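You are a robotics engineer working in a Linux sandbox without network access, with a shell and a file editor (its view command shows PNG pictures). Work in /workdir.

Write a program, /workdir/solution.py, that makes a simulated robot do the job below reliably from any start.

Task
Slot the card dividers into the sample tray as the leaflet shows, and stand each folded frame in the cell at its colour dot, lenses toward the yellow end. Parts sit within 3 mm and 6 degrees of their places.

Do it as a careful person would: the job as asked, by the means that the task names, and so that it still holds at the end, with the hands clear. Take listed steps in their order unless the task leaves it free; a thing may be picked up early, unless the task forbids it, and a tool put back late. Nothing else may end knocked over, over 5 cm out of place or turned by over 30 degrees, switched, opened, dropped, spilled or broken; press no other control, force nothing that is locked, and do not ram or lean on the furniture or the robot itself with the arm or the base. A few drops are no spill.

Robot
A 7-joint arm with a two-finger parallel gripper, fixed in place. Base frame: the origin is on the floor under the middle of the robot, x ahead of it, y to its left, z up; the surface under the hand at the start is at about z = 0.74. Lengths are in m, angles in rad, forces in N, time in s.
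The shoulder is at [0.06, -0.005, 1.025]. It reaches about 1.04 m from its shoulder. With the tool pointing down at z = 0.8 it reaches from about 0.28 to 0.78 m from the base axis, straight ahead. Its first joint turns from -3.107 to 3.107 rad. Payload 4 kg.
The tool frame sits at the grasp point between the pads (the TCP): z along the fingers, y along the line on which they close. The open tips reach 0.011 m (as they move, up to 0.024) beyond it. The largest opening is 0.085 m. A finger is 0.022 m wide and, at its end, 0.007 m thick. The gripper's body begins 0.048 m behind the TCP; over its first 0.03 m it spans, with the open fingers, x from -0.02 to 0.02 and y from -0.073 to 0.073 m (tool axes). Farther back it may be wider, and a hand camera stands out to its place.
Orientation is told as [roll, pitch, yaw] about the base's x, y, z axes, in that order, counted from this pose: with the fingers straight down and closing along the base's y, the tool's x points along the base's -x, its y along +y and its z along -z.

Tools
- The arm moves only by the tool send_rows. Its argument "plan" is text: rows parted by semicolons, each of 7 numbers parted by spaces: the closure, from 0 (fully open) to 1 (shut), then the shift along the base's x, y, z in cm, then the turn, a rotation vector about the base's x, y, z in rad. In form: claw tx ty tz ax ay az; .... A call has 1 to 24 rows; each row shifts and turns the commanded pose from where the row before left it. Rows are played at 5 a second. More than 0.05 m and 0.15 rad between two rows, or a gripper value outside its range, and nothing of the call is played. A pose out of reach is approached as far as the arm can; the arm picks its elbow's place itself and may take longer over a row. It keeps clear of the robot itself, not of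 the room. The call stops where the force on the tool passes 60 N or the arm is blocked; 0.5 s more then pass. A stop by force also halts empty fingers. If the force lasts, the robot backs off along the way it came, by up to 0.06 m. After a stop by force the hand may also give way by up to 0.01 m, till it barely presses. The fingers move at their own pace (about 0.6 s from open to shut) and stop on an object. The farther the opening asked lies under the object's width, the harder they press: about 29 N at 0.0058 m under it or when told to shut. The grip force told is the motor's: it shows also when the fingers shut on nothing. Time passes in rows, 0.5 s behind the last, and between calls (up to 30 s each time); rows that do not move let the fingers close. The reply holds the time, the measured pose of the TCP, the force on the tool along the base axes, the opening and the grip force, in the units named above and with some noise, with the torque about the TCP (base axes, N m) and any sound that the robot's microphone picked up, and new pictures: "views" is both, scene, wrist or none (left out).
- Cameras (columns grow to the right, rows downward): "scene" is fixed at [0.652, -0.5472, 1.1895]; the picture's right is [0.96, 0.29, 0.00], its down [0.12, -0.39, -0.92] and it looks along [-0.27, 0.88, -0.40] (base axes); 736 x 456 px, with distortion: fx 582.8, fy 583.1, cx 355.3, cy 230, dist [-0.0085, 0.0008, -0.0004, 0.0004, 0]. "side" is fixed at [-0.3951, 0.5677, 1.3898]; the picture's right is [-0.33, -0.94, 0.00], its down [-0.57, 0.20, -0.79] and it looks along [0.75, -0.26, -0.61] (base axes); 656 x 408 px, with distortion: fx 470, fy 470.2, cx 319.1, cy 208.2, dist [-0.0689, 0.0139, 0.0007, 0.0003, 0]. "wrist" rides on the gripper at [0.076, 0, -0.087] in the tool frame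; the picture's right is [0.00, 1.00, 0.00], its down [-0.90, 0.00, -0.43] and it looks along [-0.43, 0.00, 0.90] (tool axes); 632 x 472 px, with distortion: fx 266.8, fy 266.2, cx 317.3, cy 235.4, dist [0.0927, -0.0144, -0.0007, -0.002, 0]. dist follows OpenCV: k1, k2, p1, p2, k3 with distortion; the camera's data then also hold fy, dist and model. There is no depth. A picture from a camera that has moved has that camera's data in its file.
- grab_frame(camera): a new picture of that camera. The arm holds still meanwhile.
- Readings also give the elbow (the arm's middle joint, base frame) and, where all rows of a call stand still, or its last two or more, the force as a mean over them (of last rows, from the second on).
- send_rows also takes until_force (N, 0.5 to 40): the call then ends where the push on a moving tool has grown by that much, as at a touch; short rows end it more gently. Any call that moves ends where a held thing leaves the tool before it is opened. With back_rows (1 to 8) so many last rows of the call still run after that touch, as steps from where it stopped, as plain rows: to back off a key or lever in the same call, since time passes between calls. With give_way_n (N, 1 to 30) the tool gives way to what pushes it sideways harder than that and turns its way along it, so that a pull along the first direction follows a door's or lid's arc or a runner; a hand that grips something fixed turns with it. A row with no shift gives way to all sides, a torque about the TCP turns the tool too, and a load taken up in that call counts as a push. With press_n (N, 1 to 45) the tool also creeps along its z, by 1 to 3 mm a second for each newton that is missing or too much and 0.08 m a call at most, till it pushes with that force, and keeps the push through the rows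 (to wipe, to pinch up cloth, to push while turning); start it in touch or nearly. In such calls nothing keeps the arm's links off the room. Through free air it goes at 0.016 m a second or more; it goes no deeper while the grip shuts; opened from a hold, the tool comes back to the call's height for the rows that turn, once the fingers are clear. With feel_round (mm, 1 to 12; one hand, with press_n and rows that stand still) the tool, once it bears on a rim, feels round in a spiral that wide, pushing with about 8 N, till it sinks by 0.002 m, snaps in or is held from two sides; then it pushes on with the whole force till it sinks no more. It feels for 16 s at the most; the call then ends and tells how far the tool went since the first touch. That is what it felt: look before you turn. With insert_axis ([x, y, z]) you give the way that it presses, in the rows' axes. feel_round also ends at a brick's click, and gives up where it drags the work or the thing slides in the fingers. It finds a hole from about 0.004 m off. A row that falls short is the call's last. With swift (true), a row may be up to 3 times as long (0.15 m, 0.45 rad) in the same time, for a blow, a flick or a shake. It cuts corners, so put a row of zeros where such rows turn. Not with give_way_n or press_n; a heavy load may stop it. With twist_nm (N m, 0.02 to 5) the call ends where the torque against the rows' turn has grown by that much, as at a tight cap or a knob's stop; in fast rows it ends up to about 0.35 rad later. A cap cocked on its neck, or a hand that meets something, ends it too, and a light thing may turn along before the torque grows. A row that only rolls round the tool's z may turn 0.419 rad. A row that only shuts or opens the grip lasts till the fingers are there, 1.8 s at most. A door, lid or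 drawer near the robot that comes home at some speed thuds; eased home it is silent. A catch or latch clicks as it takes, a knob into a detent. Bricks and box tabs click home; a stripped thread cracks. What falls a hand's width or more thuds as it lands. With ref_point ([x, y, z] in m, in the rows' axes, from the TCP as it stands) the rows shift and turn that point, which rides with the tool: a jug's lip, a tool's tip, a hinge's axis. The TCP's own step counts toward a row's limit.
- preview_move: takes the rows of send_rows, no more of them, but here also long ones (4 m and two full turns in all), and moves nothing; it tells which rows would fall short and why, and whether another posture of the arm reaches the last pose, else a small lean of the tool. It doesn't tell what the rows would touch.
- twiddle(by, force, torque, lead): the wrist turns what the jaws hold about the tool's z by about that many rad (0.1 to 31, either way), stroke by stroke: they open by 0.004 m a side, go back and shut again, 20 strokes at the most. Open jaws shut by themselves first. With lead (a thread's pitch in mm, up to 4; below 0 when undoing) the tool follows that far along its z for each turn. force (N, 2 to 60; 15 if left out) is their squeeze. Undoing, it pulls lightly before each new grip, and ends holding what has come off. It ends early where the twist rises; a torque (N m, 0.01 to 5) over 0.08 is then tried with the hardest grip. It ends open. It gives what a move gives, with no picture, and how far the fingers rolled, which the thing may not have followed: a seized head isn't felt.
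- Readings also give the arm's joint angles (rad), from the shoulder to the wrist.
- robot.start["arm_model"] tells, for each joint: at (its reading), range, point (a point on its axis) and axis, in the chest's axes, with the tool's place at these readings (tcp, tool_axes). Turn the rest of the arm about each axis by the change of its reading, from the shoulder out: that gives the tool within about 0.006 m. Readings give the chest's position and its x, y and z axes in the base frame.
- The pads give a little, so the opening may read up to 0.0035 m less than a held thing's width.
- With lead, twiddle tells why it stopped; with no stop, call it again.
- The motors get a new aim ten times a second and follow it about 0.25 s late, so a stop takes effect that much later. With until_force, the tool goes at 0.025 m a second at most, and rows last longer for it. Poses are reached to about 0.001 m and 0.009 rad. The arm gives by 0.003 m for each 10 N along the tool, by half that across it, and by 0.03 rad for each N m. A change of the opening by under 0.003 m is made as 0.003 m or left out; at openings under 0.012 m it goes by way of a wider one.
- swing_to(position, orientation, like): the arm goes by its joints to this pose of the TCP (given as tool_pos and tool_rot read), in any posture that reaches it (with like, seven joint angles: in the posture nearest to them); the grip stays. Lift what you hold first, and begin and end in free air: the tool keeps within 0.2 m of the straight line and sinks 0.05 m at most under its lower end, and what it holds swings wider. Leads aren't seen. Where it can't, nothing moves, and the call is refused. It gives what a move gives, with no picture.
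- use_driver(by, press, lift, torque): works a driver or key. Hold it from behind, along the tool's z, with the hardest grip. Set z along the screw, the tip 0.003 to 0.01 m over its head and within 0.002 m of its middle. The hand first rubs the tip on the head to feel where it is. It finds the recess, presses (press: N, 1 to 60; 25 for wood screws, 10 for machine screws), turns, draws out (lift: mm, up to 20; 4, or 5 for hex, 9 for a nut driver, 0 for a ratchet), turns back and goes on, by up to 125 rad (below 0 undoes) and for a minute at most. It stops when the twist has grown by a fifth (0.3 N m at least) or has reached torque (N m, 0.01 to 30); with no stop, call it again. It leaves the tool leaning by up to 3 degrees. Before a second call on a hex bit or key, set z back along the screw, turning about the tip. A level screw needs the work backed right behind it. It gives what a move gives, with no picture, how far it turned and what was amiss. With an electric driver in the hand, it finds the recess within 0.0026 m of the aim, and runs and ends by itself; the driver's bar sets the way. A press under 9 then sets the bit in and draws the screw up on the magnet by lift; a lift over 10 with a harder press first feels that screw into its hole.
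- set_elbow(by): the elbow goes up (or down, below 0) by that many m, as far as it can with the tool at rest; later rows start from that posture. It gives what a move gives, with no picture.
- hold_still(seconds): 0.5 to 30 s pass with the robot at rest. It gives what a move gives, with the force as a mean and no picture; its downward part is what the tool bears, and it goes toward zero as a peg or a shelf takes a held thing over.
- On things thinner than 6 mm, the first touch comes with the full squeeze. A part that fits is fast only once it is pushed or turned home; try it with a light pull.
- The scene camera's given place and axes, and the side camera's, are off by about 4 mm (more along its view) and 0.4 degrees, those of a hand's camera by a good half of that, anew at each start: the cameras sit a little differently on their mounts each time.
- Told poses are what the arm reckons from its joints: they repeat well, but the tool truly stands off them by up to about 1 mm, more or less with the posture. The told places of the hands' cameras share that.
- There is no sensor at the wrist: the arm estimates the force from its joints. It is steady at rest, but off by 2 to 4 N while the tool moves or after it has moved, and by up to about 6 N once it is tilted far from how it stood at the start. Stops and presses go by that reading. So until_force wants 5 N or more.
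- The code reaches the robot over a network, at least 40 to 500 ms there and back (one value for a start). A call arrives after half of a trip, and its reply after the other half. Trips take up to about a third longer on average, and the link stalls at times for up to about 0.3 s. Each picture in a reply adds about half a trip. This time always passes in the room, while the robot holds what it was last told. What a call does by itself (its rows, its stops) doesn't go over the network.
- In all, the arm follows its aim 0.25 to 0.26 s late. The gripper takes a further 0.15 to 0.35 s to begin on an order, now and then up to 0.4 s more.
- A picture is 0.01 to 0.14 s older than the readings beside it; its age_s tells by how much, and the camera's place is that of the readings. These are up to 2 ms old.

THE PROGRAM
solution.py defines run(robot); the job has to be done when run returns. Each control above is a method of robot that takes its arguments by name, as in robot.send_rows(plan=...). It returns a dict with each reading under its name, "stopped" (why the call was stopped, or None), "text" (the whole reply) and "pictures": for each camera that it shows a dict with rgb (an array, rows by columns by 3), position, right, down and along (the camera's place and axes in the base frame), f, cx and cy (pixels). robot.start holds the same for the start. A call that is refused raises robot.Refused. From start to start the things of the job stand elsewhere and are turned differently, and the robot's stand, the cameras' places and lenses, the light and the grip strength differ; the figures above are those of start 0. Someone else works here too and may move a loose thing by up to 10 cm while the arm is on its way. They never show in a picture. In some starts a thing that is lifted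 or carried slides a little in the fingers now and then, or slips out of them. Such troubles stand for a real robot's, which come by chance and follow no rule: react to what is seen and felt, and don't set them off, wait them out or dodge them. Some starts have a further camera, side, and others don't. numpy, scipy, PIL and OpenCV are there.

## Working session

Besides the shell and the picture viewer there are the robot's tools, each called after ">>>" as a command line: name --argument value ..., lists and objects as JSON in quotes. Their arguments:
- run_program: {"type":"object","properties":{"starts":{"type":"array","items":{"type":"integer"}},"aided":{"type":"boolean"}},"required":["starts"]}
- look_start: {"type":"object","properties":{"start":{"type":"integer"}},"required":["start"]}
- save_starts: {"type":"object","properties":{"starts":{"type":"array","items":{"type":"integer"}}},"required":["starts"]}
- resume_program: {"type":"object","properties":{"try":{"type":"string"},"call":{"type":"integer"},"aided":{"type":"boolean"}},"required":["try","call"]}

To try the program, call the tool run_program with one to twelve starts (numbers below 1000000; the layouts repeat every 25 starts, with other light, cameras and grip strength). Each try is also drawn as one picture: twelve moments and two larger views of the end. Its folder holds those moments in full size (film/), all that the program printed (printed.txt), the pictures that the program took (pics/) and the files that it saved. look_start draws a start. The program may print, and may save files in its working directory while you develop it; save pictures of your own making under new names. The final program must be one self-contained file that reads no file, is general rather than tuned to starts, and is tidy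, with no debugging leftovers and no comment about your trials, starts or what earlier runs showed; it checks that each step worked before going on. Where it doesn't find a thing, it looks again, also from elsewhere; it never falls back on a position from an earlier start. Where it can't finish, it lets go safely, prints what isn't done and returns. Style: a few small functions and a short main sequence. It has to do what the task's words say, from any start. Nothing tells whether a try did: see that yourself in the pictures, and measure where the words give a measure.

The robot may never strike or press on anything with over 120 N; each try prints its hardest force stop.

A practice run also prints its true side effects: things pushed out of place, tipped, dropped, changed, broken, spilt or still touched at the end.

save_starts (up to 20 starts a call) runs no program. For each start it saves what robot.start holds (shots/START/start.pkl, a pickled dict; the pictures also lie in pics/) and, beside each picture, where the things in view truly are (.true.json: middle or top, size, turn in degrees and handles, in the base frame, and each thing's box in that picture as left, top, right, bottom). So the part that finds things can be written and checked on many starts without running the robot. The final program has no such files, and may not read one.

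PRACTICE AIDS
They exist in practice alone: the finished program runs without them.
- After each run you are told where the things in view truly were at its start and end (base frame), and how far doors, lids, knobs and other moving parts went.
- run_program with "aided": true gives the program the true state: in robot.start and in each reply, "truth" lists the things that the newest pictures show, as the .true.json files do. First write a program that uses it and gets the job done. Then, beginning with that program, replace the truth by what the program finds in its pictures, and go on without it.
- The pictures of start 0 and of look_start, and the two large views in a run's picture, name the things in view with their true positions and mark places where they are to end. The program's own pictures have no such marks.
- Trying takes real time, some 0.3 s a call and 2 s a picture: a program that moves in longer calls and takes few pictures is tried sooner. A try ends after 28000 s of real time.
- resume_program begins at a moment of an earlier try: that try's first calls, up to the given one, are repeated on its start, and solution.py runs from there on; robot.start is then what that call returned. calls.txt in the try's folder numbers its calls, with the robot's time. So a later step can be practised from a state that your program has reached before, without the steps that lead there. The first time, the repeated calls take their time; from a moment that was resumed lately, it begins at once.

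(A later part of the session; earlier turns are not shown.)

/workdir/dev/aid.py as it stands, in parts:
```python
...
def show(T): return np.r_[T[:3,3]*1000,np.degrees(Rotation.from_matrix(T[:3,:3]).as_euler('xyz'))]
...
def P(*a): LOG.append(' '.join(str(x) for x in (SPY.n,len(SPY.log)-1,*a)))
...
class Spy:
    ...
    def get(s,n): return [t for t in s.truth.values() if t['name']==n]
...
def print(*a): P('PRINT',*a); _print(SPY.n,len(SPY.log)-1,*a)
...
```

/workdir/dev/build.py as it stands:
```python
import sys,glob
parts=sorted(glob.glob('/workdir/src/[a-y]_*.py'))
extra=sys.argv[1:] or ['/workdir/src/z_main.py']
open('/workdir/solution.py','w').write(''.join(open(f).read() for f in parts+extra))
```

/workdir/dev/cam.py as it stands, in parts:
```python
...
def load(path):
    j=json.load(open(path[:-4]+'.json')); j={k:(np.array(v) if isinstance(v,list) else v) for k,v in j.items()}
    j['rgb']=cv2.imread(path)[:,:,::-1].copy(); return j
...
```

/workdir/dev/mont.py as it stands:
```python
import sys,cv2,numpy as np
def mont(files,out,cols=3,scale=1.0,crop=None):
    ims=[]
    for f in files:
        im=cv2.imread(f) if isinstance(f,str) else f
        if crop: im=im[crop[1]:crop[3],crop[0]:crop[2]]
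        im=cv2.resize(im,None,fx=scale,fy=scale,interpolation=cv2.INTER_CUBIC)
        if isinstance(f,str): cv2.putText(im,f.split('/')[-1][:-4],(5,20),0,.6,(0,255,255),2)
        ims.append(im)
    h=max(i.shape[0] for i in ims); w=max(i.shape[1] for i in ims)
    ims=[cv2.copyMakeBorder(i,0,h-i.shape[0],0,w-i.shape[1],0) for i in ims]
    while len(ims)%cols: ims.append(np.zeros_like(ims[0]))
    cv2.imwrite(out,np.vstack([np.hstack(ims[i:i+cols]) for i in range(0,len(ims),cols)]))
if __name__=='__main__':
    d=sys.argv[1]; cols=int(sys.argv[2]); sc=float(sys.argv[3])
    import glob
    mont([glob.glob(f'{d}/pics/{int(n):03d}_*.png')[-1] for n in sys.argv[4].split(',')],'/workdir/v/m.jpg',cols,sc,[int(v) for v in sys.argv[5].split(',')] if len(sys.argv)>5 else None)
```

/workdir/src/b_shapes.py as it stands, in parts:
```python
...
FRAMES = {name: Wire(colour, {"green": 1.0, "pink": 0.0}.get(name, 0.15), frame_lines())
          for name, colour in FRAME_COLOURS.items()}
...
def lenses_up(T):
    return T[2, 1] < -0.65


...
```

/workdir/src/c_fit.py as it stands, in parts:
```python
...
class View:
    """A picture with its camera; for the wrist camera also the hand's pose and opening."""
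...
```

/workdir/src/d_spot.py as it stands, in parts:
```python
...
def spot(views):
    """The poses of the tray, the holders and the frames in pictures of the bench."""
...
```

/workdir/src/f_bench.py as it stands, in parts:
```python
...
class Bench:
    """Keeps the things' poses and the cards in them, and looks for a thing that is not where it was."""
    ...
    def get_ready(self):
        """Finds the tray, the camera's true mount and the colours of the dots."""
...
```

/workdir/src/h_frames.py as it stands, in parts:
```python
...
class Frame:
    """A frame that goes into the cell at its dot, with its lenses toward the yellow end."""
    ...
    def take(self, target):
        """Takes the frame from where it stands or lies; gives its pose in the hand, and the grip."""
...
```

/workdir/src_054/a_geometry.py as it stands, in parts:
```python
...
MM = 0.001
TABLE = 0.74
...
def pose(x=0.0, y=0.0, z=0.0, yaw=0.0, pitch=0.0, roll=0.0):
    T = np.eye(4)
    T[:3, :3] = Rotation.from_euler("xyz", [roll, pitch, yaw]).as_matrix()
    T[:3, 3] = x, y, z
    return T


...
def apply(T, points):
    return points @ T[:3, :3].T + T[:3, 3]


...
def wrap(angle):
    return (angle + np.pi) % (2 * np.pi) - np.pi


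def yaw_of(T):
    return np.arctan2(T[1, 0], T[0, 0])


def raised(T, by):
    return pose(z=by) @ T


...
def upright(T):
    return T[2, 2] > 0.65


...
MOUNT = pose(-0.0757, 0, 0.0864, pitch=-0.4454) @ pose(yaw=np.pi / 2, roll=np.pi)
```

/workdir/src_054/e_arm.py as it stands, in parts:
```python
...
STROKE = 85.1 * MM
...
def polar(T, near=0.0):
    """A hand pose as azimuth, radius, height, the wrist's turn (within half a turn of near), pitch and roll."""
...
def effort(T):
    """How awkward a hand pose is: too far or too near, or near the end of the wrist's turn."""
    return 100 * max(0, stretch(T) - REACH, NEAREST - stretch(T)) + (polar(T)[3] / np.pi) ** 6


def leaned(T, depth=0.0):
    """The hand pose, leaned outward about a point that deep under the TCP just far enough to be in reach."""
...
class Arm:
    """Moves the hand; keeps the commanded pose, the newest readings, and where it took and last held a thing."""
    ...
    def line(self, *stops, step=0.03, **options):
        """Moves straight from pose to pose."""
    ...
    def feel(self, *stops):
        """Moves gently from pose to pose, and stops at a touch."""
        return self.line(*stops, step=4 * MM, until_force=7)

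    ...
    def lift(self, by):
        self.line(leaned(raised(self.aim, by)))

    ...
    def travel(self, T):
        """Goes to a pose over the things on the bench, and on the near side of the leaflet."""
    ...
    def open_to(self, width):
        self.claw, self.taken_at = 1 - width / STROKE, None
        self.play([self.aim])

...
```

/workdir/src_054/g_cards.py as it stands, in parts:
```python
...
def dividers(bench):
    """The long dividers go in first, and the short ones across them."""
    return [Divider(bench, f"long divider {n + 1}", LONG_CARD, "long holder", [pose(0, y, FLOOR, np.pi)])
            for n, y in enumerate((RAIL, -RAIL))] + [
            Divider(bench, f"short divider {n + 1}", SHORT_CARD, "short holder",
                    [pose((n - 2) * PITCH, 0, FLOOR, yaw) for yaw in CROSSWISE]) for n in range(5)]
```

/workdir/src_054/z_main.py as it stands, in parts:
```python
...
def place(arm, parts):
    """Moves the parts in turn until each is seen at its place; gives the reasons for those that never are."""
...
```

View /workdir/runs/058_start326/film.png

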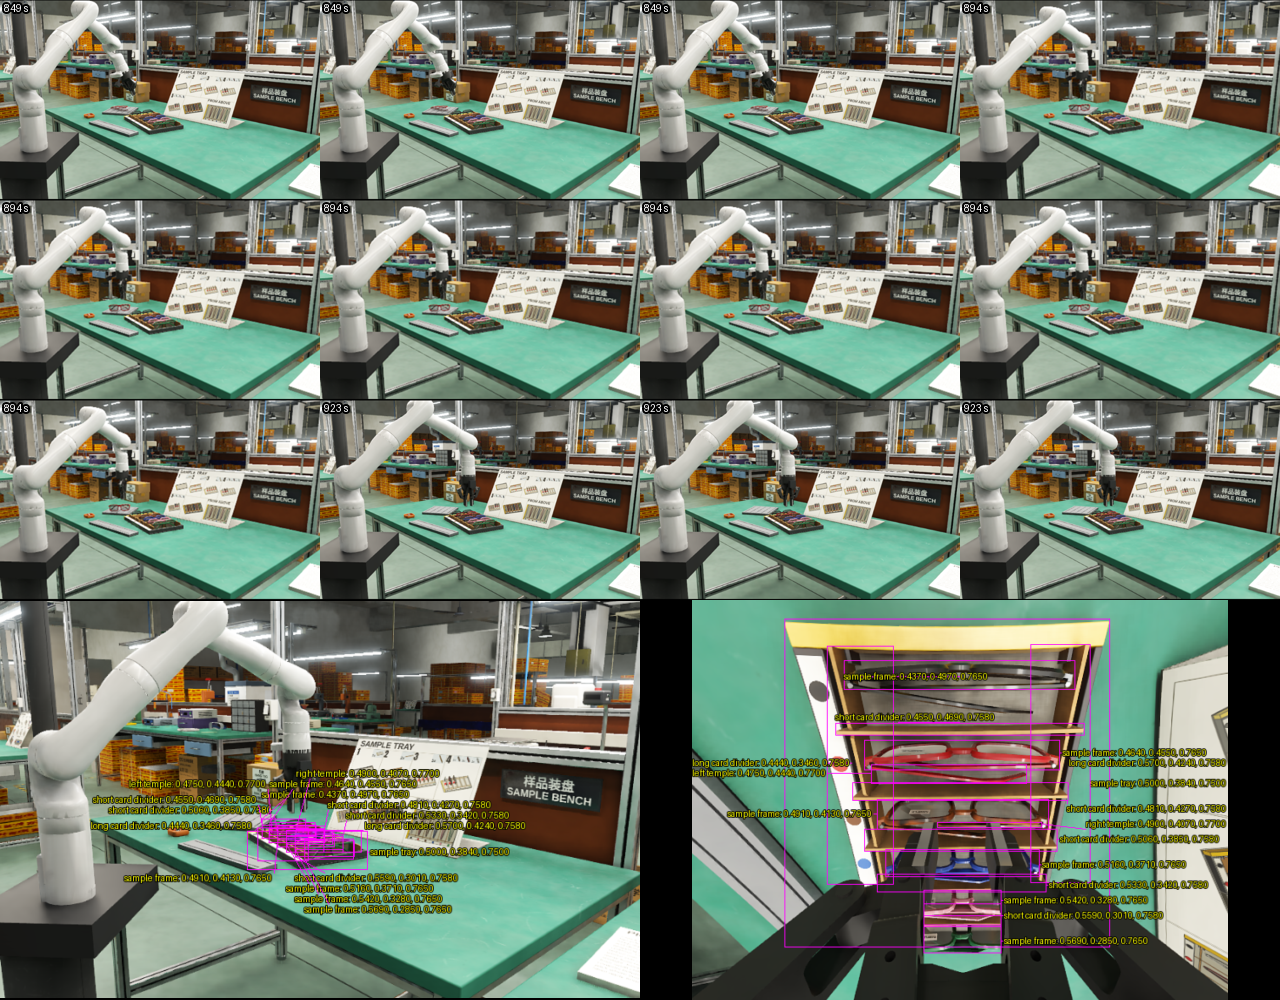

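```bash
cd /workdir && cat src/d_spot.py dev/t_spot.py dev/x_drop.py; grep -n "SPOT" runs/056_start326/log.txt | cut -c1-400
```

```text
# ---------------------------------------------------------------- spotting things from afar

CELL = 2.5 * MM
STENCIL = CELL * np.stack(np.meshgrid(*[np.arange(-80, 81)] * 2), -1)   # the grid round a thing


def cues(view):
    """For each kind of surface, how much each pixel looks like it."""
    def disc(radius):
        return cv2.getStructuringElement(cv2.MORPH_ELLIPSE, (2 * int(radius * scale) + 3,) * 2)

    scale = view.focal / (view.eye[2] - TABLE)
    around = cv2.medianBlur(np.uint8(view.rgb), len(disc(25 * MM)))
    _, red, blue = hue_space(view.rgb).transpose(2, 0, 1)
    other = np.uint8(red > -0.16)
    bulky = cv2.dilate(cv2.morphologyEx(other, cv2.MORPH_OPEN, disc(16 * MM)), disc(5 * MM))
    stark = np.clip(norm(view.rgb - around, axis=2) / norm(around + 1.0, axis=2) * 4.5 - 0.2, 0, 1)
    return {"green": 1 - other, "other": other, "yellow": other * np.clip(-5 * blue - 0.3, 0, 1),
            "grey": other * (red < 0.2) * (blue > -0.3), "thin": stark * (1 - bulky)}


class Plan:
    """The bench from above, put together from pictures."""

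    def __init__(self, views):
        self.views, self.cues = views, [cues(view) for view in views]
        eyes = np.array([view.eye for view in views])
        margin = 0.85 * (eyes[:, 2].max() - TABLE)
        low, high = eyes.min(0) - margin, eyes.max(0) + margin
        self.xy = np.stack(np.meshgrid(np.arange(low[0], high[0], CELL), np.arange(low[1], high[1], CELL)), -1)
        self.in_reach = abs(norm(self.xy - SHOULDER[:2], axis=2) - 0.58) < 0.32
        self.free = np.ones_like(self.in_reach)

    def layer(self, cue, z):
        """A cue as it lies at a height over the bench; pictures from straight above count most."""
        total, weights = 0, 0.003
        points = np.insert(self.xy, 2, TABLE + z, -1)
        for view, maps in zip(self.views, self.cues):
            uv = view.project(points)
            weight = view.shows(uv) * ((view.eye[2] - TABLE - z) / norm(points - view.eye, axis=2)) ** 6
            total, weights = total + weight * sample(np.float32(maps[cue]), uv), weights + weight
        return np.float32(self.free * total / weights)

    def beside(self, shape, T):
        """The places that lie clear of a thing."""
        own, points = apply(inv(T), np.insert(self.xy, 2, TABLE, -1))[..., :2], shape.points[:, :2]
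        return ((own < points.min(0) - 5 * MM) | (own > points.max(0) + 5 * MM)).any(2)

    def matches(self, pattern, shape, count, least):
        """The poses at which a pattern of (cue, height, stencil) answers best, and with that score at least."""
        stencils = np.float32(np.dstack([stencil for _, _, stencil in pattern]))
        half = int(norm(STENCIL[stencils.any(2)], axis=1).max() / CELL) + 1
        layers = np.pad(np.dstack([self.layer(cue, z) for cue, z, _ in pattern]), ((half,) * 2, (half,) * 2, (0, 0)))
        top, yaw = np.zeros(self.free.shape, np.float32), np.zeros(self.free.shape)
        for turn in range(0, 360, 4):
            matrix = cv2.getRotationMatrix2D((80, 80), -turn, 1) + [[0, 0, half - 80]] * 2
            score = cv2.matchTemplate(layers, cv2.warpAffine(stencils, matrix, (2 * half + 1,) * 2), cv2.TM_CCORR)
            yaw[score > top] = np.radians(turn)
            top = np.maximum(top, score * self.free * self.in_reach)
        for _ in range(count):
            at = np.unravel_index(top.argmax(), top.shape)
            if top[at] > least:
                T = pose(*self.xy[at], TABLE, yaw[at])
                yield T
                top *= self.beside(shape, T)

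    def nearest(self, T):
        """The three pictures that show a place from nearest by."""
        return sorted(self.views, key=lambda v: norm(v.eye - T[:3, 3]) - v.shows(v.project(T[:3, 3])))[:3]


def patch(x0, x1, y0, y1):
    return ((STENCIL >= np.array([x0, y0]) * MM) & (STENCIL <= np.array([x1, y1]) * MM)).all(-1)


def evenly(region):
    return region / region.sum()


def slab_pattern(x0, x1, y0, y1, z, cue="other"):
    """A rectangle that is not green, with green all round it."""
    ring = patch(x0 - 16, x1 + 16, y0 - 16, y1 + 16) & ~patch(x0 - 2, x1 + 2, y0 - 2, y1 + 2)
    rim = patch(x0, x1, y0, y1) & ~patch(x0 + 16, x1 - 16, y0 + 16, y1 - 16)
    return [(cue, z * MM, (evenly(patch(x0, x1, y0, y1)) + evenly(rim)) / 4), ("green", z * MM, evenly(ring) / 2)]


def wire_pattern(points):
    """Thin lines at the heights of a frame's tubes, with bare bench beside them."""
    pattern = []
    for z in np.percentile(points[:, 2], (8, 35, 65, 92)):
        gap = cKDTree(points[abs(points[:, 2] - z) < 3 * MM, :2]).query(STENCIL)[0]
        on, off = (np.exp(-(gap / width) ** 2) * (gap < 0.02) for width in (2.2 * MM, 10 * MM))
        pattern.append(("thin", z, (evenly(on) - 0.8 * evenly(off)) / 2))
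    return pattern


def lens_pattern():
    """Two grey lenses that lie flat, with bare bench between them and round them."""
    lenses = patch(-55, -14, -13, 13) | patch(14, 55, -13, 13)
    ring = patch(-85, 85, -38, 38) & ~patch(-70, 70, -26, 26)
    return [("grey", 5 * MM, evenly(lenses) - 0.5 * evenly(ring) - 0.5 * evenly(patch(-3, 3, -15, 15)))]


PATTERNS = {"tray": slab_pattern(-160, 152, -103, 89, 16) + [
                ("yellow", 20 * MM, 0.1 * (evenly(patch(-160, -148, -100, 86)) - evenly(patch(140, 152, -100, 86))))],
            "long holder": slab_pattern(-158, 158, -30, 30, 12), "short holder": slab_pattern(-95, 95, -85, 85, 12),
            "tin": slab_pattern(-26, 26, -26, 26, 12, "yellow")}


def colour_misfit(views, T):
    """How unlike each frame's colour the thing at a frame's pose is."""
    points = np.vstack([FRAMES["black"].points + [0, aside, 0] for aside in np.linspace(-3, 3, 5) * MM])
    pixels = [(view, view.project(apply(T, points))) for view in views]
    seen = np.vstack([hue_space(sample(view.rgb, uv[None])[0])[view.shows(uv)] for view, uv in pixels])
    plain = hue_space(BENCH) + [0.15, 0.2, 0.1]
    stark = norm(seen - plain, axis=1)
    colour = np.median(seen[stark >= np.percentile(stark, 72)], axis=0)
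    return norm(colour - 0.75 * hue_space(list(FRAME_COLOURS.values())) - 0.25 * plain, axis=1)


def spot_frames(plan, scene):
    """The pose that fits best for each colour of frame that stands or lies on the bench."""
    poses, shares = {}, dict.fromkeys(FRAMES, 0.33)
    guesses = list(plan.matches(wire_pattern(FRAMES["black"].points), FRAMES["black"], 10, 0.25))
    for T in plan.matches(lens_pattern(), FOOTPRINT, 8, 0.3):
        guesses += [T @ flip @ rest for flip in FLIPS for rest in FALLEN]
    for T in guesses:
        views = plan.nearest(T)
        colour = list(FRAMES)[colour_misfit(views, T).argmin()]
        found = fit(views, FRAMES[colour], T, scene, leeway(T), (4, 3, 2))
        if found.share > shares[colour]:
            poses[colour], shares[colour] = slid(T, found.pose), found.share
    return poses


def spot(views):
    """The poses of the tray, the holders and the frames in pictures of the bench."""
    plan, poses = Plan(views), {}
    for name, pattern in PATTERNS.items():
        for T in plan.matches(pattern, SHAPES[name], 1, 0.78):
            poses[name] = slid(T, fit(plan.nearest(T), SHAPES[name], T, reaches=(5, 3, 2)).pose)
            plan.free &= plan.beside(SHAPES[name], T)
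    return poses | spot_frames(plan, [(SHAPES[name], T) for name, T in poses.items()])


def read_dots(view, tray):
    """The colours of the tray's dots, from its yellow end on."""
    def colours(points):
        blot = np.array([[x, y, 0] for x in (-2, 0, 2) for y in (-2, 0, 2)]) * MM
        return np.median(sample(view.rgb, view.project(apply(tray, points[:, None] + blot))), axis=1)

    if not view.shows(view.project(apply(tray, TRAY.dots)), 8).all():
        raise Trouble("the tray's dots did not all show")
    seen = colours(TRAY.dots) / colours(TRAY.dots - np.sign(TRAY.dots) * [15 * MM, 0, 0]) * PAINT["label"][0]
    unlike = norm(hue_space(seen)[:, None] - hue_space(list(DOT_COLOURS.values())), axis=2)
    return [list(DOT_COLOURS)[k] for k in linear_sum_assignment(unlike ** 2)[1]]
from lib import *
import time
from multiprocessing import Pool
def err(T,G,sym=2*np.pi):
    d=inv(G)@T; return d[0,3]*1000,d[1,3]*1000,np.degrees((yaw_of(d)+sym/2)%sym-sym/2)
def survey_of(r):
    L=pickle.load(open(r+'/log.pkl','rb')); E=L['log'][:9]
    views=[View(dict(e['pic'],rgb=cv2.imdecode(e['pic']['rgb'],1)),MOUNT,e['width']) for e in E]
    S=L['start']; G={}
    G['tray']=tpose([t for t in S if t['name']=='sample tray'][0])
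    for n in ('long','short'):
        c=[t for t in S if t['name']==n+' card divider']; G[n+' holder']=pose(*np.mean([t['centre'][:2] for t in c],0),TABLE,np.radians(c[0]['yaw']))
    for c,t in zip(FRAMES,[t for t in S if t['name']=='sample frame']): G[c]=tpose(t)
    return views,G
def one(r):
    cv2.setNumThreads(1)
    views,G=survey_of(r); t0=time.time(); plan=Plan(views); out=r[14:]
    for n,p in PATTERNS.items():
        m=plan.matches(p,1); sc,T=m[0]; plan.occupy(SHAPES[n],T)
        out+=' %s %.2f'%(n[:2],sc)+('(%.0f %.0f %.0f)'%err(T,G[n],np.pi if 'holder' in n else 2*np.pi) if n in G else '')
    t1=time.time(); out+=' |'
    for sc,T in plan.matches(wire_pattern(FRAMES['red'].points),9):
        e={c:err(T,G[c]) for c in FRAMES}; c=min(e,key=lambda c:norm(e[c][:2]))
        cm=colour_misfit(plan.nearest(T),T); o=cm.argsort()
        out+=' %.2f[%s %.0f,%.0f %s%.0f/%.0f]'%(sc,c[:3],norm(e[c][:2]),e[c][2],'' if list(FRAMES)[o[0]]==c else '!!',100*cm[o[0]],100*cm[o[1]]) if norm(e[c][:2])<19 else ' %.2f-%.0f'%(sc,100*cm.min())
    return out+' t %.0f %.0f'%(t1-t0,time.time()-t1)
if __name__=='__main__':
    R=sorted(sum([glob.glob(f'/workdir/runs/{a}*') for a in sys.argv[1:]],[]))
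    for o in Pool(2).imap(one,R): print(o,flush=True)

def _run(robot):
    arm = Arm(robot); bench = Bench(arm)
    bench.cards = {"tray": [(d.card, d.seat) for d in dividers(bench)], "long holder": [], "short holder": []}
    arm.claw = 1 - arm.width / STROKE
    bench.get_ready()
    for i, (c, roll, h) in enumerate(zip(FRAMES, (0, 12, -14, -25, 0, -35), (0.06, 0.06, 0.06, 0.05, 0.09, 0.04))):
        f = Frame(bench, c, i); T = bench.poses[c]
        bench.visit(c, aside(T, best_bridge_grip(T, T))); T = bench.poses[c]
        held = f.pinch(T, best_bridge_grip(T, T), 33 * MM, h)
        arm.line(leaned(arm.aim @ held @ MIDDLE @ pose(roll=np.radians(roll)) @ inv(MIDDLE) @ inv(held)))
        arm.open_to(40 * MM); arm.lift(0.04); arm.look()
        t = min([t for t in SPY.now if t['name'] == 'sample frame'], key=lambda t: norm(np.subtract(t['centre'], T[:3, 3])))
        print(c, roll, h, show(T), {k: v for k, v in t.items() if k not in ('box', 'name')})
    bench.survey(0)
    print({k: show(T) for k, T in spot(bench.views, (STANDING, *FALLEN)).items()})
1:19 7 SPOT {'tray': [507, 384, 740, 0, 0, -58], 'long holder': [309, 283, 740, 0, 0, -39], 'short holder': [286, 654, 740, 0, 0, -101], 'tin': [128, 498, 740, 0, 0, -138]}
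6:25 10 SPOT {'tray': [507, 384, 740, 0, 0, -58], 'long holder': [309, 283, 740, 0, 0, 140], 'short holder': [286, 654, 740, 0, 0, -101], 'tin': [128, 498, 740, 0, 0, -138], 'black': [399, -601, 740, 0, 0, -112]}
35:58 25 SPOT {'tray': [507, 384, 740, 0, 0, -58], 'long holder': [309, 283, 740, 0, 0, 140], 'short holder': [286, 654, 740, 0, 0, 78], 'tin': [128, 498, 740, 0, 0, -137]}
```

```bash
cd /workdir && cat src/c_fit.py; cat dev/tl.py; ls runs | tail -40; du -sh runs
```

```text
# ---------------------------------------------------------------- pictures and model fitting

class View:
    """A picture with its camera; for the wrist camera also the hand's pose and opening."""

    def __init__(self, picture, mount=None, opening=None):
        self.lens = {k: picture[k] for k in ("f", "cx", "cy")}
        self.lens.update(fy=picture.get("fy", picture["f"]), dist=picture.get("dist", np.zeros(5)))
        self.focal, self.opening = picture["f"], opening
        self.rgb = cv2.GaussianBlur(picture["rgb"].astype(np.float32), (0, 0), 0.7)
        self.camera = np.eye(4)
        axes = np.array([picture["right"], picture["down"], picture["along"]]).T
        self.camera[:3, :3], self.camera[:3, 3] = Rotation.from_matrix(axes).as_matrix(), picture["position"]
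        if mount is not None:
            self.hand = self.camera @ inv(MOUNT)
            self.camera = self.hand @ mount

    @property
    def eye(self):
        return self.camera[:3, 3]

    def pixels(self, points):
        """Where points, given in the camera's frame, show in the picture."""
        depth = np.maximum(points[..., 2], MM)
        x, y = points[..., 0] / depth, points[..., 1] / depth
        k1, k2, p1, p2, k3 = self.lens["dist"]
        r = x * x + y * y
        gain = 1 + r * (k1 + r * (k2 + r * k3))
        u = self.focal * (x * gain + 2 * p1 * x * y + p2 * (r + 2 * x * x)) + self.lens["cx"]
        v = self.lens["fy"] * (y * gain + p1 * (r + 2 * y * y) + 2 * p2 * x * y) + self.lens["cy"]
        return np.where((r < 2.6)[..., None], np.stack([u, v], -1), -1000.0)

    def project(self, points):
        return self.pixels(apply(inv(self.camera), points))

    def shows(self, uv, margin=3):
        """Which pixels lie inside the picture and clear of the gripper."""
        height, width = self.rgb.shape[:2]
        inside = ((uv > margin) & (uv < np.array([width, height]) - 1 - margin)).all(-1)
        if self.opening is None:
            return inside
        low, high, _ = pads(self.opening).boxes[0]
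        corners = np.array([[low[0], 0, low[2]], [low[0], high[1], low[2]], [high[0], low[1], low[2]]])
        (middle, top), (outer, _), (inner, _) = self.project(apply(self.hand, corners))
        aside, down = abs(uv[..., 0] - middle), uv[..., 1] - top + margin
        between = (aside < inner - middle - margin + 0.15 * np.maximum(down - 45, 0)) & (down < 158)
        return inside & (between | (down < 0.42 * np.maximum(0, aside - (outer - middle) - 10)))


def sample(image, uv):
    uv = uv.astype(np.float32)
    return cv2.remap(image, uv[..., 0], uv[..., 1], cv2.INTER_LINEAR, borderMode=cv2.BORDER_REPLICATE)


def cast(view, rays, scene):
    """How far each ray from the camera goes in a scene of (shape, pose), and the colour it meets."""
    depth, colour = np.full(len(rays), np.inf), np.tile(np.array(BENCH, float), (len(rays), 1))
    for shape, T in scene:
        origin, slope = apply(inv(T), view.eye), 1 / (rays @ T[:3, :3] + 1e-12)
        for low, high, paint in shape.boxes:
            a, b = (low - origin) * slope, (high - origin) * slope
            near = np.minimum(a, b)
            entry = near.max(1)
            hit = (entry < np.maximum(a, b).min(1)) & (entry > 0) & (entry < depth)
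            depth[hit] = entry[hit]
            colour[hit] = np.array(PAINT[paint])[(abs(T[2, near[hit].argmax(1)]) < 0.7).astype(int)]
    return depth, colour


Edges = namedtuple("Edges", "points pixels normals found crosswise")


def find_edges(view, shape, T, scene, reach):
    """Looks for each of the shape's edge points within reach pixels, straight across its edge."""
    points, across, step = shape.outline(view, T, scene)
    world = apply(T, points)
    uv = view.project(world)
    keep = view.shows(uv, 5)
    points, across, step, world, uv = points[keep], across[keep], step[keep], world[keep], uv[keep]
    crosswise = abs(across @ T[:3, 0]) > abs(across @ T[:3, 1])
    if not keep.any():
        return Edges(points, uv, uv, crosswise, crosswise)
    tangent = unit(view.project(world + 1e-4 * unit(np.cross(across, world - view.eye))) - uv)
    normal = tangent[:, ::-1] * [1, -1]
    normal *= np.sign(((view.project(world + 1e-4 * across) - uv) * normal).sum(1, keepdims=True))
    offsets = np.arange(-reach - 1.25, reach + 1.3, 0.25)
    line = uv[:, None] + offsets[:, None] * normal[:, None]
    profile = sum(sample(view.rgb, line + k * tangent[:, None]) for k in (-1, 0, 1)) / 3
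    profile = contrast(profile, step[:, None], shape.lightness)
    slope, offsets = profile[:, 6:] - profile[:, :-6], offsets[3:-3]
    peaks = (slope[:, 2:-2] >= slope[:, 1:-3]) & (slope[:, 2:-2] > slope[:, 3:-1]) & (slope[:, 2:-2] > 0.06)
    merit = peaks * np.minimum(slope[:, 2:-2], 0.4) / (1 + (offsets[2:-2] / reach) ** 2)
    rows, top = np.arange(len(uv)), merit.argmax(1) + 2
    before, at, after = (slope[rows, top + k] for k in (-2, 0, 2))
    offset = offsets[top] + np.clip(0.25 * (before - after) / np.minimum(before - 2 * at + after, -1e-6), -0.5, 0.5)
    return Edges(points, uv + offset[:, None] * normal, normal, peaks.any(1), crosswise)


def misfit(view, in_camera, edges):
    return ((view.pixels(apply(in_camera, edges.points)) - edges.pixels) * edges.normals).sum(1) * edges.found


def settle(residuals, x, spread, scale):
    """Robust least squares on the residuals (px), with x held near zero within its spread."""
    for _ in range(3):
        r = residuals(x)
        J = np.stack([(residuals(x + 1e-6 * e) - r) / 1e-6 for e in np.eye(len(x))], 1)
        weighted = J.T / (1 + (r / scale) ** 2)
        x = x - np.linalg.solve(weighted @ J + np.diag(spread ** -2.0), weighted @ r + x / spread ** 2)
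    return x


Fit = namedtuple("Fit", "pose share ends count")
ON_BENCH = np.array([20, 20, 0.5, 2, 2, 200]) * MM     # how far a guess may be off, in its own axes
LYING = np.array([20, 1, 20, 10, 200, 10]) * MM
DROPPED = np.array([40, 40, 10, 1200, 120, 300]) * MM
FAR_FLUNG = np.array([110, 110, 10, 1200, 120, 900]) * MM
TUMBLED = np.array([5, 5, 5, 200, 50, 50]) * MM
STANDING_ANYWHERE = np.array([45, 45, 1, 10, 10, 2000]) * MM
LYING_ANYWHERE = np.array([45, 1, 45, 10, 2000, 10]) * MM


def leeway(T):
    return ON_BENCH if upright(T) else LYING


def fit(views, shape, T, scene=(), spread=ON_BENCH, reaches=(12, 8, 5, 3, 2)):
    """Refines a pose; tells the share of expected edge points that are there, also of those across its x."""
    def residuals(d):
        return np.concatenate([misfit(view, inv(view.camera) @ T @ step_pose(d), edges) for view, edges in seen])

    x = np.zeros(6)
    for reach in reaches:
        seen = [(view, find_edges(view, shape, T @ step_pose(x), scene, reach)) for view in views]
        x = settle(residuals, x, spread, reach / 4)
    there = np.concatenate([edges.found for _, edges in seen]) & (abs(residuals(x)) < 1)
    ends = there[np.concatenate([edges.crosswise for _, edges in seen])]
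    return Fit(T @ step_pose(x), there.sum() / max(len(there), 1), (ends.sum() + 1) / (len(ends) + 1), there.sum())


def best(fits):
    return max(fits, key=lambda found: found.share)


def calibrate(views, tray):
    """The camera's true mount and the tray's pose, from pictures of the tray taken with the hand turned."""
    x, spread = np.zeros(12), np.array([3, 3, 3, 5, 5, 5, 10, 10, 1, 3, 3, 100]) * MM
    for reach in (10, 6, 4, 2, 2):
        for view in views:
            view.camera = view.hand @ MOUNT @ step_pose(x[:6])
        seen = [(view, find_edges(view, TRAY, tray @ step_pose(x[6:]), (), reach)) for view in views]
        x = settle(lambda d: np.concatenate(
            [misfit(view, inv(view.hand @ MOUNT @ step_pose(d[:6])) @ tray @ step_pose(d[6:]), edges)
             for view, edges in seen]), x, spread, reach / 4)
    return MOUNT @ step_pose(x[:6]), tray @ step_pose(x[6:])


def hue_space(rgb):
    """Lightness and two colour ratios, in which the paints lie about evenly apart."""
    r, g, b = np.moveaxis(np.log(np.asarray(rgb, np.float32) + 12), -1, 0)
    return np.stack([0.2 * (r + g + b), r - g, 0.8 * (b - g)], -1)


def ridges(view, colour, scale):
    """Where thin lines of a colour show, from blurred to sharp; scale is in pixels to the metre."""
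    around = cv2.medianBlur(np.uint8(view.rgb), 2 * int(20 * MM * scale) + 1)
    seen, step = (hue_space(rgb) - hue_space(around) for rgb in (view.rgb, colour))
    along = (seen * step).sum(2) / ((step * step).sum(2) + 0.05)
    like = np.float32(np.clip(2 * along, 0, 1) * np.exp(-5 * norm(seen - along[..., None] * step, axis=2) ** 2))
    return [cv2.GaussianBlur(like, (0, 0), blur) - cv2.GaussianBlur(like, (0, 0), 3 * blur)
            for blur in np.array([2, 1.3, 0.8]) * MM * scale]


def likely_poses(maps, points, weights, T, spread, count):
    """Poses round T at which weighted points meet high values in the views' maps, each the best of many lots."""
    lots = np.random.default_rng(0)
    for _ in range(8):
        steps = np.zeros((1, 6))
        for stage, size in enumerate((1, 0.3, 0.12)):
            steps, score = lots.choice(steps, count) + size * spread * lots.normal(size=(count, 6)), 0
            moved = apply(T, points @ Rotation.from_euler("xyz", steps[:, 3:]).inv().as_matrix() + steps[:, None, :3])
            for view, blurred in maps.items():
                uv = view.project(moved)
                shown = view.shows(uv)
                score += (sample(blurred[stage], uv) * shown * weights).sum(1) / (shown.sum(1) + 15)
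            steps = steps[np.argsort(-score)[:15]]
        yield T @ pose(*steps[0, :3], *steps[0, :2:-1])


def fit_frame(view, frame, T, scene, spread, count=1000):
    """Fits a frame; as its tubes look much alike, it is sought all round a pose unless it fits well there."""
    near = fit([view], frame, T, scene, spread)
    if near.share > 0.8:
        return near
    maps = {view: ridges(view, frame.colour, view.focal / norm(T[:3, 3] - view.eye))}
    guesses = likely_poses(maps, apply(inv(MIDDLE), frame.points[::3]), 1, T @ MIDDLE, spread, count)
    far = best(fit([view], frame, guess @ inv(MIDDLE), scene, spread, (8, 5, 3, 2)) for guess in guesses)
    return far if far.share > near.share + 0.03 else near


def card_map(view, scene):
    """1 where a pixel has a card's colour, else -1, and in between on the scene's things of about that colour."""
    _, red, blue = hue_space(view.rgb).transpose(2, 0, 1)
    tan = np.where((red > 0.12) & (red < 0.55) & (blue < -0.22) & (blue < -0.8 * red), 1, -1).astype(np.float32)
    for shape, T in scene:
        for part in (part for part in shape.boxes if part[2] in ("card", "yellow")):
            uv = view.project(apply(T, box_edges([part], 8 * MM)[0]))
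            if (uv > -1000).any():
                cv2.fillConvexPoly(tan, cv2.convexHull(np.int32(uv[uv[:, 0] > -1000])), -0.5)
    return [cv2.GaussianBlur(tan, (0, 0), blur) for blur in (8, 4, 1.5)]


def flattened(T):
    """The pose of a card; where that is about lying on its face, with its end edges level."""
    return T @ CENTRE @ pose(roll=np.arctan(T[2, 2] / T[2, 1])) @ inv(CENTRE) if abs(T[2, 2]) < 0.13 else T


def fit_loose_card(views, card, near, scene, spread):
    """Fits a card that lies anyhow near a pose, or under it; its notches tell its top edge from its foot."""
    def notched(T):
        spots = apply(T, card.notches + np.array([[[x, 0, 0]] for x in (-5, 0, 5)]) * MM)
        seen = [(sample(view.rgb, uv), view.shows(uv).all(0)) for view in views for uv in [view.project(spots)]]
        return sum((np.minimum(norm(a - b, axis=1), norm(c - b, axis=1)) * shown).sum() for (a, b, c), shown in seen)

    def merit(found):
        known = any(shape is card and norm(((P - found.pose) @ CENTRE)[:3, 3]) < 3 * MM for shape, P in scene)
        slotted = found.pose[2, 2] > 0.995 and abs(found.pose[2, 3] - TABLE - FLOOR) < 2 * MM
        sunk = not slotted and clearance(apply(found.pose, card.points), scene) < -4 * MM
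        return found.share * (1 + found.ends) * min(found.count, 300) * (not known) * (0.7 if sunk else 1)

    def likeliest(poses):
        return max((fit(views, card, T, scene, TUMBLED) for T in poses), key=merit)

    along = np.linspace(-1, 1, 15)
    face = [(x * (card.half - 4 * MM), 0, z * MM) for x in along for z in (-10, 0, 10)]
    round_it = [(x * card.half, 0, z * MM) for x in along for z in (-19, 19)]
    round_it += [(x * (card.half + out * MM), 0, z * MM) for x in (-1, 1) for out in (5, 15) for z in (-8, 8)]
    below = pose(*(near @ CENTRE)[:2, 3], TABLE + 0.015, yaw_of(near))
    guesses = likely_poses({view: card_map(view, scene) for view in views}, np.array(face + round_it),
                           np.repeat([1, -1], [len(face), len(round_it)]), below, spread, 3000)
    found = likeliest([near, *(guess @ inv(CENTRE) for guess in (below, *guesses))])
    found = likeliest(found.pose @ side @ pose(roll=k / 3) for side in (pose(), FOOT_UP) for k in range(-2, 3))
    found = likeliest(found.pose @ pose(x * MM) for x in (0, -9, 9, -18, 18))
    return found._replace(pose=flattened(max(found.pose, found.pose @ FOOT_UP, key=notched)))
from lib import *
# leaflet and other things, relative to tray and robot
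for r in sorted(sum([glob.glob(f'/workdir/runs/{a}*') for a in sys.argv[1:]],[])):
    L=pickle.load(open(r+'/log.pkl','rb')); T=L['truth']
    tray=tpose([t for t in T if t['name']=='sample tray'][0]); out=r[14:]+' tray %.2f '%polar(tray)[1]
    for t in T:
        if not any(k in t['name'] for k in ('card','frame','tray','holder','temple','ball')):
            G=tpose(t); p=polar(G); out+=' | %s az %.0f r %.2f intray %s'%(t['name'],np.degrees(p[0]),p[1],show(inv(tray)@G)[[0,1,5]].round())
    print(out)
048_start233
048_start237
049_start235
049_start239
049_start241
049_start244
050_start244
051_start119
051_start244
052_start244
053_start244
053_start260
053_start262
053_start269
053_start273
054_start310
054_start311
054_start312
054_start313
054_start314
054_start315
054_start316
054_start317
054_start318
054_start319
055_start320
055_start321
055_start322
055_start323
055_start324
055_start325
055_start326
055_start327
055_start328
055_start329
055_start330
055_start331
056_start326
057_start326
058_start326
11G	runs
```

```bash
cd /workdir && cat dev/t_spot2.py dev/lib.py dev/t_lysp.py; ls -t dev | head -20; grep -l "SEARCH.*\['" runs/*/printed.txt
```

```text
from t_spot import *
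def one(r):
    cv2.setNumThreads(1)
    views,G=survey_of(r); t0=time.time(); P=spot(views); out=r[14:]
    for n in SHAPES:
        out+=' %s(%.0f %.0f %.0f)'%(n[:3],*err(P[n],G[n],np.pi if 'holder' in n else 2*np.pi))+' LYING'*(not upright(P[n])) if n in P else ' MISSING '+n
    return out+' t %.0f'%(time.time()-t0)
if __name__=='__main__':
    R=sorted(sum([glob.glob(f'/workdir/runs/{a}*') for a in sys.argv[1:]],[]))
    for o in Pool(2).imap(one,R): print(o,flush=True)
import glob,json,pickle,sys,os
for _f in sorted(glob.glob('/workdir/src/[a-y]_*.py')): exec(compile(open(_f).read(),_f,'exec'))
from mont import mont
import cam as C
np.set_printoptions(suppress=True,linewidth=200,precision=2)
def draw(view,items,scale=2,reach=2,crop=None):
    im=cv2.resize(view.rgb.astype(np.uint8)[:,:,::-1],None,fx=scale,fy=scale,interpolation=cv2.INTER_CUBIC)
    for it in items:
        shape,T=it[:2]; scene=it[2] if len(it)>2 else ()
        P,_,_=shape.outline(view,T,scene); uv=view.project(apply(T,P))
        for q,ok in zip(uv,view.shows(uv,5)):
            cv2.circle(im,tuple(np.int32((q+.5)*scale*16-8)),12,(0,255,255) if ok else (255,0,255),-1,cv2.LINE_AA,4)
    return im
def show(T): return np.r_[T[:3,3]*1000,np.degrees(Rotation.from_matrix(T[:3,:3]).as_euler('xyz'))]
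def load_log(run):
    L=pickle.load(open(f'{run}/log.pkl','rb'))
    for e in L['log']:
        if 'pic' in e: e['pic']=dict(e['pic'],rgb=cv2.imdecode(e['pic']['rgb'],1))
    return L
def tpose(t):
    T=pose(*t['centre'][:2],TABLE,np.radians(t['yaw']))
    if t['name']=='sample tray': T=T@pose(.004,.007)
    if t['name']=='short divider holder': T=T@pose(yaw=np.pi/2)
    if 'card' in t['name']: T=raised(T,t['foot_top_z'][0]-TABLE)
    return T
from sf import *
P={'black':(.638,.218),'brown':(.829,.11),'blue':(.64,.007),'pink':(.705,.361),'green':(.563,.087)}
L=load_log('/workdir/runs/014_start15'); ims=[]
for a in (13,23,31,39):
    views=[view_of(L,n) for n in range(a,a+8)]
    plan=Plan(views)
    for k in ('tray','long holder','short holder'): plan.free&=plan.beside(SHAPES[k],L['poses'][k])
    ims.append(cv2.cvtColor(np.uint8(plan.layer('grey',4*MM)*200+plan.free*50),cv2.COLOR_GRAY2BGR))
    print(a)
    for score,T in plan.matches(lens_pattern(4*MM),FRAMES['black'],FACE_DOWN,9):
        C=T@inv(FACE_DOWN); c=min(P,key=lambda c:norm(P[c]-C[:2,3])); d=norm(P[c]-C[:2,3])
        vs=plan.nearest(T); out=[]
        for flip in (np.eye(4),HALF_TURN):
          for rest in (FACE_DOWN,FACE_UP):
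            G=C@flip@rest; col=list(FRAMES)[colour_misfit(vs,G).argmin()]; f=fit(vs,FRAMES[col],G,(),LYING,(4,3,2)); out.append('%s %.2f'%(col,f.share))
        print('  %.2f'%score,c if d<.02 else '-', '%.0f'%(d*1000),out)
mont(ims,'/workdir/v/m.jpg',2)
x_up.py
x_gap.py
x_rest.py
t_story.py
t_marg.py
solution_054.py
t_loose.py
t_joint.py
x_wound.py
t_ends2.py
t_ends.py
t_ends_set.py
aid.py
x_press.py
t_pitch2.py
t_pitch.py
t_stage.py
x_seat.py
check.py
t_bias.py
runs/009_start0/printed.txt
runs/010_start19/printed.txt
runs/011_start11/printed.txt
runs/011_start13/printed.txt
runs/011_start19/printed.txt
runs/011_start5/printed.txt
runs/011_start6/printed.txt
runs/011_start8/printed.txt
runs/011_start9/printed.txt
runs/014_start15/printed.txt
runs/015_start15/printed.txt
runs/016_start15/printed.txt
runs/017_start15/printed.txt
runs/019_start15/printed.txt
runs/020_start32/printed.txt
```

```bash
cd /workdir/dev && cat > t_spot3.py <<'E'
from lib import *
import time
from multiprocessing import Pool
def surveys(r):
    try: L=pickle.load(open(r+'/log.pkl','rb'))
    except Exception: return []
    out=[]; cur=[]; last=None
    for i,e in enumerate(L['log']):
        if e.get('tag','').endswith('survey') and 'pic' in e:
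            az=polar(View(dict(e['pic'],rgb=np.zeros((4,4,3),np.uint8)),MOUNT,e['width']).hand)[0]
            if cur and az<last: out.append(cur); cur=[]
            cur.append(i); last=az
        elif cur: out.append(cur); cur=[]
    if cur: out.append(cur)
    return [(r,c) for c in out if len(c)>3]
def rest_of(t):
    h=t['foot_top_z'][1]-t['foot_top_z'][0]
    return 'S' if t['tilt']<20 else 'D' if h<.016 and t['foot_top_z'][0]<.7445 else 'U'
def one(job):
    r,idx=job; cv2.setNumThreads(1)
    L=pickle.load(open(r+'/log.pkl','rb')); E=[L['log'][i] for i in idx]
    views=[View(dict(e['pic'],rgb=cv2.imdecode(e['pic']['rgb'],1)),L['mount'] if idx[0] else MOUNT,e['width']) for e in E]
    TT={tuple(np.round(t['centre'],2)):t for e in E for t in e.get('truth') or [] if t['name']=='sample frame'}
    TT=list(TT.values())
    if not TT: return None
    t0=time.time(); P=spot(views); out=[]; used=[]
    for c in FRAMES:
        if c in P:
            T=P[c]; mid=apply(T,np.array([0,0,.021])); t=min(TT,key=lambda t:norm(mid[:2]-t['centre'][:2])); d=norm(mid[:2]-t['centre'][:2])
            kind='S' if upright(T) else 'U' if lenses_up(T) else 'D'
            if d>.012: out.append('FALSE %s %s %s'%(c,kind,(mid*1000).round()))
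            else:
                used.append(t)
                if kind!='S' or rest_of(t)!='S': out.append('%s seen %s true %s %.0f'%(c,kind,rest_of(t),d*1000))
    for t in TT:
        if t['foot_top_z'][0]<.742 and not any(norm(np.subtract(t['centre'],u['centre']))<.01 for u in used): out.append('MISS %s %s'%(rest_of(t),t['centre']))
    return '%s %d n=%d t %.0f %s'%(r[14:],idx[0],len(used),time.time()-t0,'; '.join(out))
if __name__=='__main__':
    R=sorted(sum([glob.glob(f'/workdir/runs/{a}*') for a in sys.argv[1:]],[]))
    J=sum([surveys(r) for r in R],[]); print(len(J))
    for o in Pool(2).imap(one,J):
        if o: print(o,flush=True)
E
timeout 570 python3 t_spot3.py 055 053 014 015 016 017 019 020
```

```text
96
014_start15 0 n=5 t 30 black seen D true D 4; brown seen D true D 4; blue seen D true D 4; pink seen D true D 4; MISS D [0.563, 0.087, 0.747]
014_start15 13 n=5 t 26 black seen D true D 1; brown seen D true D 1; blue seen D true D 2; pink seen D true D 1; MISS D [0.563, 0.087, 0.747]
014_start15 23 n=5 t 25 black seen D true D 1; brown seen D true D 1; blue seen D true D 2; pink seen D true D 1; MISS D [0.563, 0.087, 0.747]
014_start15 31 n=6 t 28 black seen D true D 1; brown seen D true D 1; blue seen D true D 2; pink seen D true D 2; green seen D true D 1
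014_start15 39 n=3 t 28 black seen D true D 2; blue seen D true D 2; MISS D [0.829, 0.11, 0.747]; MISS D [0.705, 0.361, 0.747]; MISS D [0.563, 0.087, 0.747]
015_start15 0 n=6 t 30 black seen D true D 3; brown seen D true D 4; blue seen D true D 4; pink seen D true D 3; green seen D true D 2
016_start15 0 n=5 t 30 black seen D true D 3; brown seen D true D 4; blue seen D true D 4; pink seen D true D 4; MISS D [0.563, 0.087, 0.747]
016_start15 39 n=3 t 28 black seen D true D 1; blue seen D true D 2; pink seen D true D 1
016_start15 53 n=2 t 27 blue seen D true D 2; pink seen D true D 1
016_start15 61 n=2 t 27 blue seen D true D 2; pink seen D true D 2
016_start15 69 n=2 t 22 blue seen D true D 2; pink seen D true D 1
016_start15 85 n=1 t 23 pink seen D true D 2; MISS U [0.321, 0.679, 0.758]
016_start15 93 n=1 t 24 FALSE black S [ 706. -346.  761.]; pink seen D true D 2; MISS U [0.321, 0.679, 0.758]
016_start15 101 n=1 t 21 pink seen D true D 2; MISS U [0.321, 0.679, 0.758]
016_start15 113 n=1 t 23 pink seen D true D 2; MISS U [0.321, 0.679, 0.758]
016_start15 121 n=1 t 24 FALSE black D [ 919. -167.  747.]; pink seen D true D 1; MISS U [0.321, 0.679, 0.758]
016_start15 129 n=1 t 21 FALSE black U [ 811. -267.  756.]; pink seen D true D 2; MISS U [0.321, 0.679, 0.758]
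016_start15 138 n=1 t 23 pink seen D true D 1; MISS U [0.321, 0.679, 0.758]
016_start15 146 n=1 t 22 pink seen D true D 2; MISS U [0.321, 0.679, 0.758]
016_start15 154 n=1 t 20 pink seen D true D 2; MISS U [0.321, 0.679, 0.758]
016_start15 167 n=1 t 25 pink seen D true D 1; MISS U [0.321, 0.679, 0.758]
016_start15 175 n=1 t 27 pink seen D true D 1; MISS U [0.321, 0.679, 0.758]
016_start15 183 n=1 t 26 pink seen D true D 1; MISS U [0.321, 0.679, 0.758]
016_start15 195 n=1 t 29 FALSE black S [ 847. -217.  761.]; pink seen D true D 1; MISS U [0.321, 0.679, 0.758]
016_start15 203 n=1 t 30 pink seen D true D 1; MISS U [0.321, 0.679, 0.758]
016_start15 211 n=1 t 28 pink seen D true D 1; MISS U [0.321, 0.679, 0.758]
016_start15 229 n=1 t 31 pink seen D true D 1; MISS U [0.321, 0.679, 0.758]
016_start15 242 n=1 t 30 pink seen D true D 1; MISS U [0.321, 0.679, 0.758]
016_start15 250 n=1 t 31 pink seen D true D 2; MISS U [0.321, 0.679, 0.758]
016_start15 258 n=1 t 27 pink seen D true D 1; MISS U [0.321, 0.679, 0.758]
017_start15 0 n=5 t 31 black seen D true D 3; brown seen D true D 3; blue seen D true D 4; pink seen D true D 3; MISS D [0.563, 0.087, 0.747]
017_start15 34 n=1 t 28 pink seen D true D 1; MISS D [0.593, -0.049, 0.747]; MISS D [0.556, 0.092, 0.747]
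017_start15 44 n=3 t 32 black seen U true D 3; blue seen D true D 2; pink seen D true D 2; MISS D [0.556, 0.092, 0.747]
017_start15 52 n=4 t 34 black seen D true D 1; blue seen D true D 2; pink seen D true D 1; green seen D true D 1
017_start15 63 n=2 t 35 black seen D true D 1; blue seen D true D 2; MISS D [0.705, 0.36, 0.747]
019_start15 0 n=5 t 36 black seen D true D 3; brown seen D true D 4; blue seen D true D 3; pink seen D true D 4; MISS D [0.563, 0.087, 0.747]
019_start15 32 n=3 t 31 black seen D true D 3; blue seen D true D 2; pink seen D true D 2
019_start15 40 n=3 t 33 black seen D true D 3; blue seen D true D 2; pink seen D true D 2
019_start15 48 n=4 t 26 black seen D true D 1; blue seen D true D 3; pink seen D true D 2; green seen D true D 1
019_start15 76 n=1 t 27 pink seen D true D 1
```

```bash
cd /workdir/dev && timeout 575 python3 t_spot3.py 055 053
```

```text
25
053_start244 0 n=6 t 27 
053_start260 0 n=6 t 27 
053_start262 0 n=6 t 26 
053_start269 0 n=6 t 26 
053_start269 66 n=2 t 25 
053_start273 0 n=6 t 26 
055_start320 0 n=6 t 26 
055_start320 63 n=2 t 26 
055_start321 0 n=6 t 35 
055_start322 0 n=6 t 33 
055_start323 0 n=6 t 35 
055_start324 0 n=6 t 35 
055_start325 0 n=6 t 33 
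055_start326 0 n=6 t 33 
055_start326 79 n=0 t 33 
055_start326 88 n=0 t 33 
055_start326 98 n=0 t 35 
055_start326 107 n=0 t 32 
055_start326 116 n=0 t 35 
055_start326 126 n=0 t 35 
055_start327 0 n=6 t 35 
055_start328 0 n=6 t 36 
055_start329 0 n=6 t 36 
055_start330 0 n=6 t 37 
055_start331 0 n=6 t 29 
```

```bash
cd /workdir && for r in runs/055_start32[0-5] runs/055_start32[7-9] runs/055_start33*; do echo $r $(grep -m1 "MOVE black frame" $r/log.txt); done; head -5 runs/055_start320/calls.txt
```

```text
runs/055_start320 188 46 MOVE black frame
runs/055_start321 208 55 MOVE black frame
runs/055_start322 200 52 MOVE black frame
runs/055_start323 176 46 MOVE black frame
runs/055_start324 211 52 MOVE black frame
runs/055_start325 194 46 MOVE black frame
runs/055_start327 177 46 MOVE black frame
runs/055_start328 174 46 MOVE black frame
runs/055_start329 200 52 MOVE black frame
runs/055_start330 186 46 MOVE black frame
runs/055_start331 178 46 MOVE black frame
1 1.0 s send_rows
2 5.1 s swing_to
3 6.5 s send_rows
4 9.8 s send_rows
5 10.0 s grab_frame
```

```bash
cd /workdir && cat > dev/x_lay.py <<'E'
# practice set-up: lays some frames lenses-up on the bench, then places all frames
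def _run(robot):
    arm = Arm(robot); bench = Bench(arm)
    bench.cards = {"tray": [(d.card, d.seat) for d in dividers(bench)], "long holder": [], "short holder": []}
    arm.claw = 1 - arm.width / STROKE
    bench.get_ready()
    frames = [Frame(bench, colour, index) for index, colour in enumerate(bench.dots)]
    near = sorted(frames, key=lambda f: polar(bench.poses[f.colour])[1])
    keep = near[0::2]
    place(arm, near[1::2])
    for f, turn in zip(keep, (0.3, -1.7, 2.2)):
        T = bench.poses[f.colour]
        held, grip = f.take(T)
        az = polar(T)[0]
        F = min((pose(*T[:2, 3], TABLE + 0.05, az + turn + np.pi / 2 + d) @ pose(roll=np.radians(-68)) @ pose(0, 0, -0.02) for d in np.radians(range(-180, 180, 5))),
                key=lambda F: effort(F @ inv(held)) + 0.3 * abs(wrap(yaw_of(F) - az - turn - np.pi / 2)))
        H = F @ inv(held)
        arm.travel(raised(F @ pose(roll=np.radians(68)) @ inv(held), 0.06)); arm.line(raised(H, 0.06)); arm.feel(H)
        arm.open_to(45 * MM); arm.lift(0.08); del bench.poses[f.colour]
        arm.line(leaned(raised(F @ pose(roll=np.radians(68)) @ inv(held), 0.1)))
        print('LAID', f.colour, show(F))
    print({p.name: r for p, r in place(arm, keep).items()})
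E
python3 dev/build.py src/z_main.py dev/aid.py dev/x_lay.py
```

```text
(no output)
```

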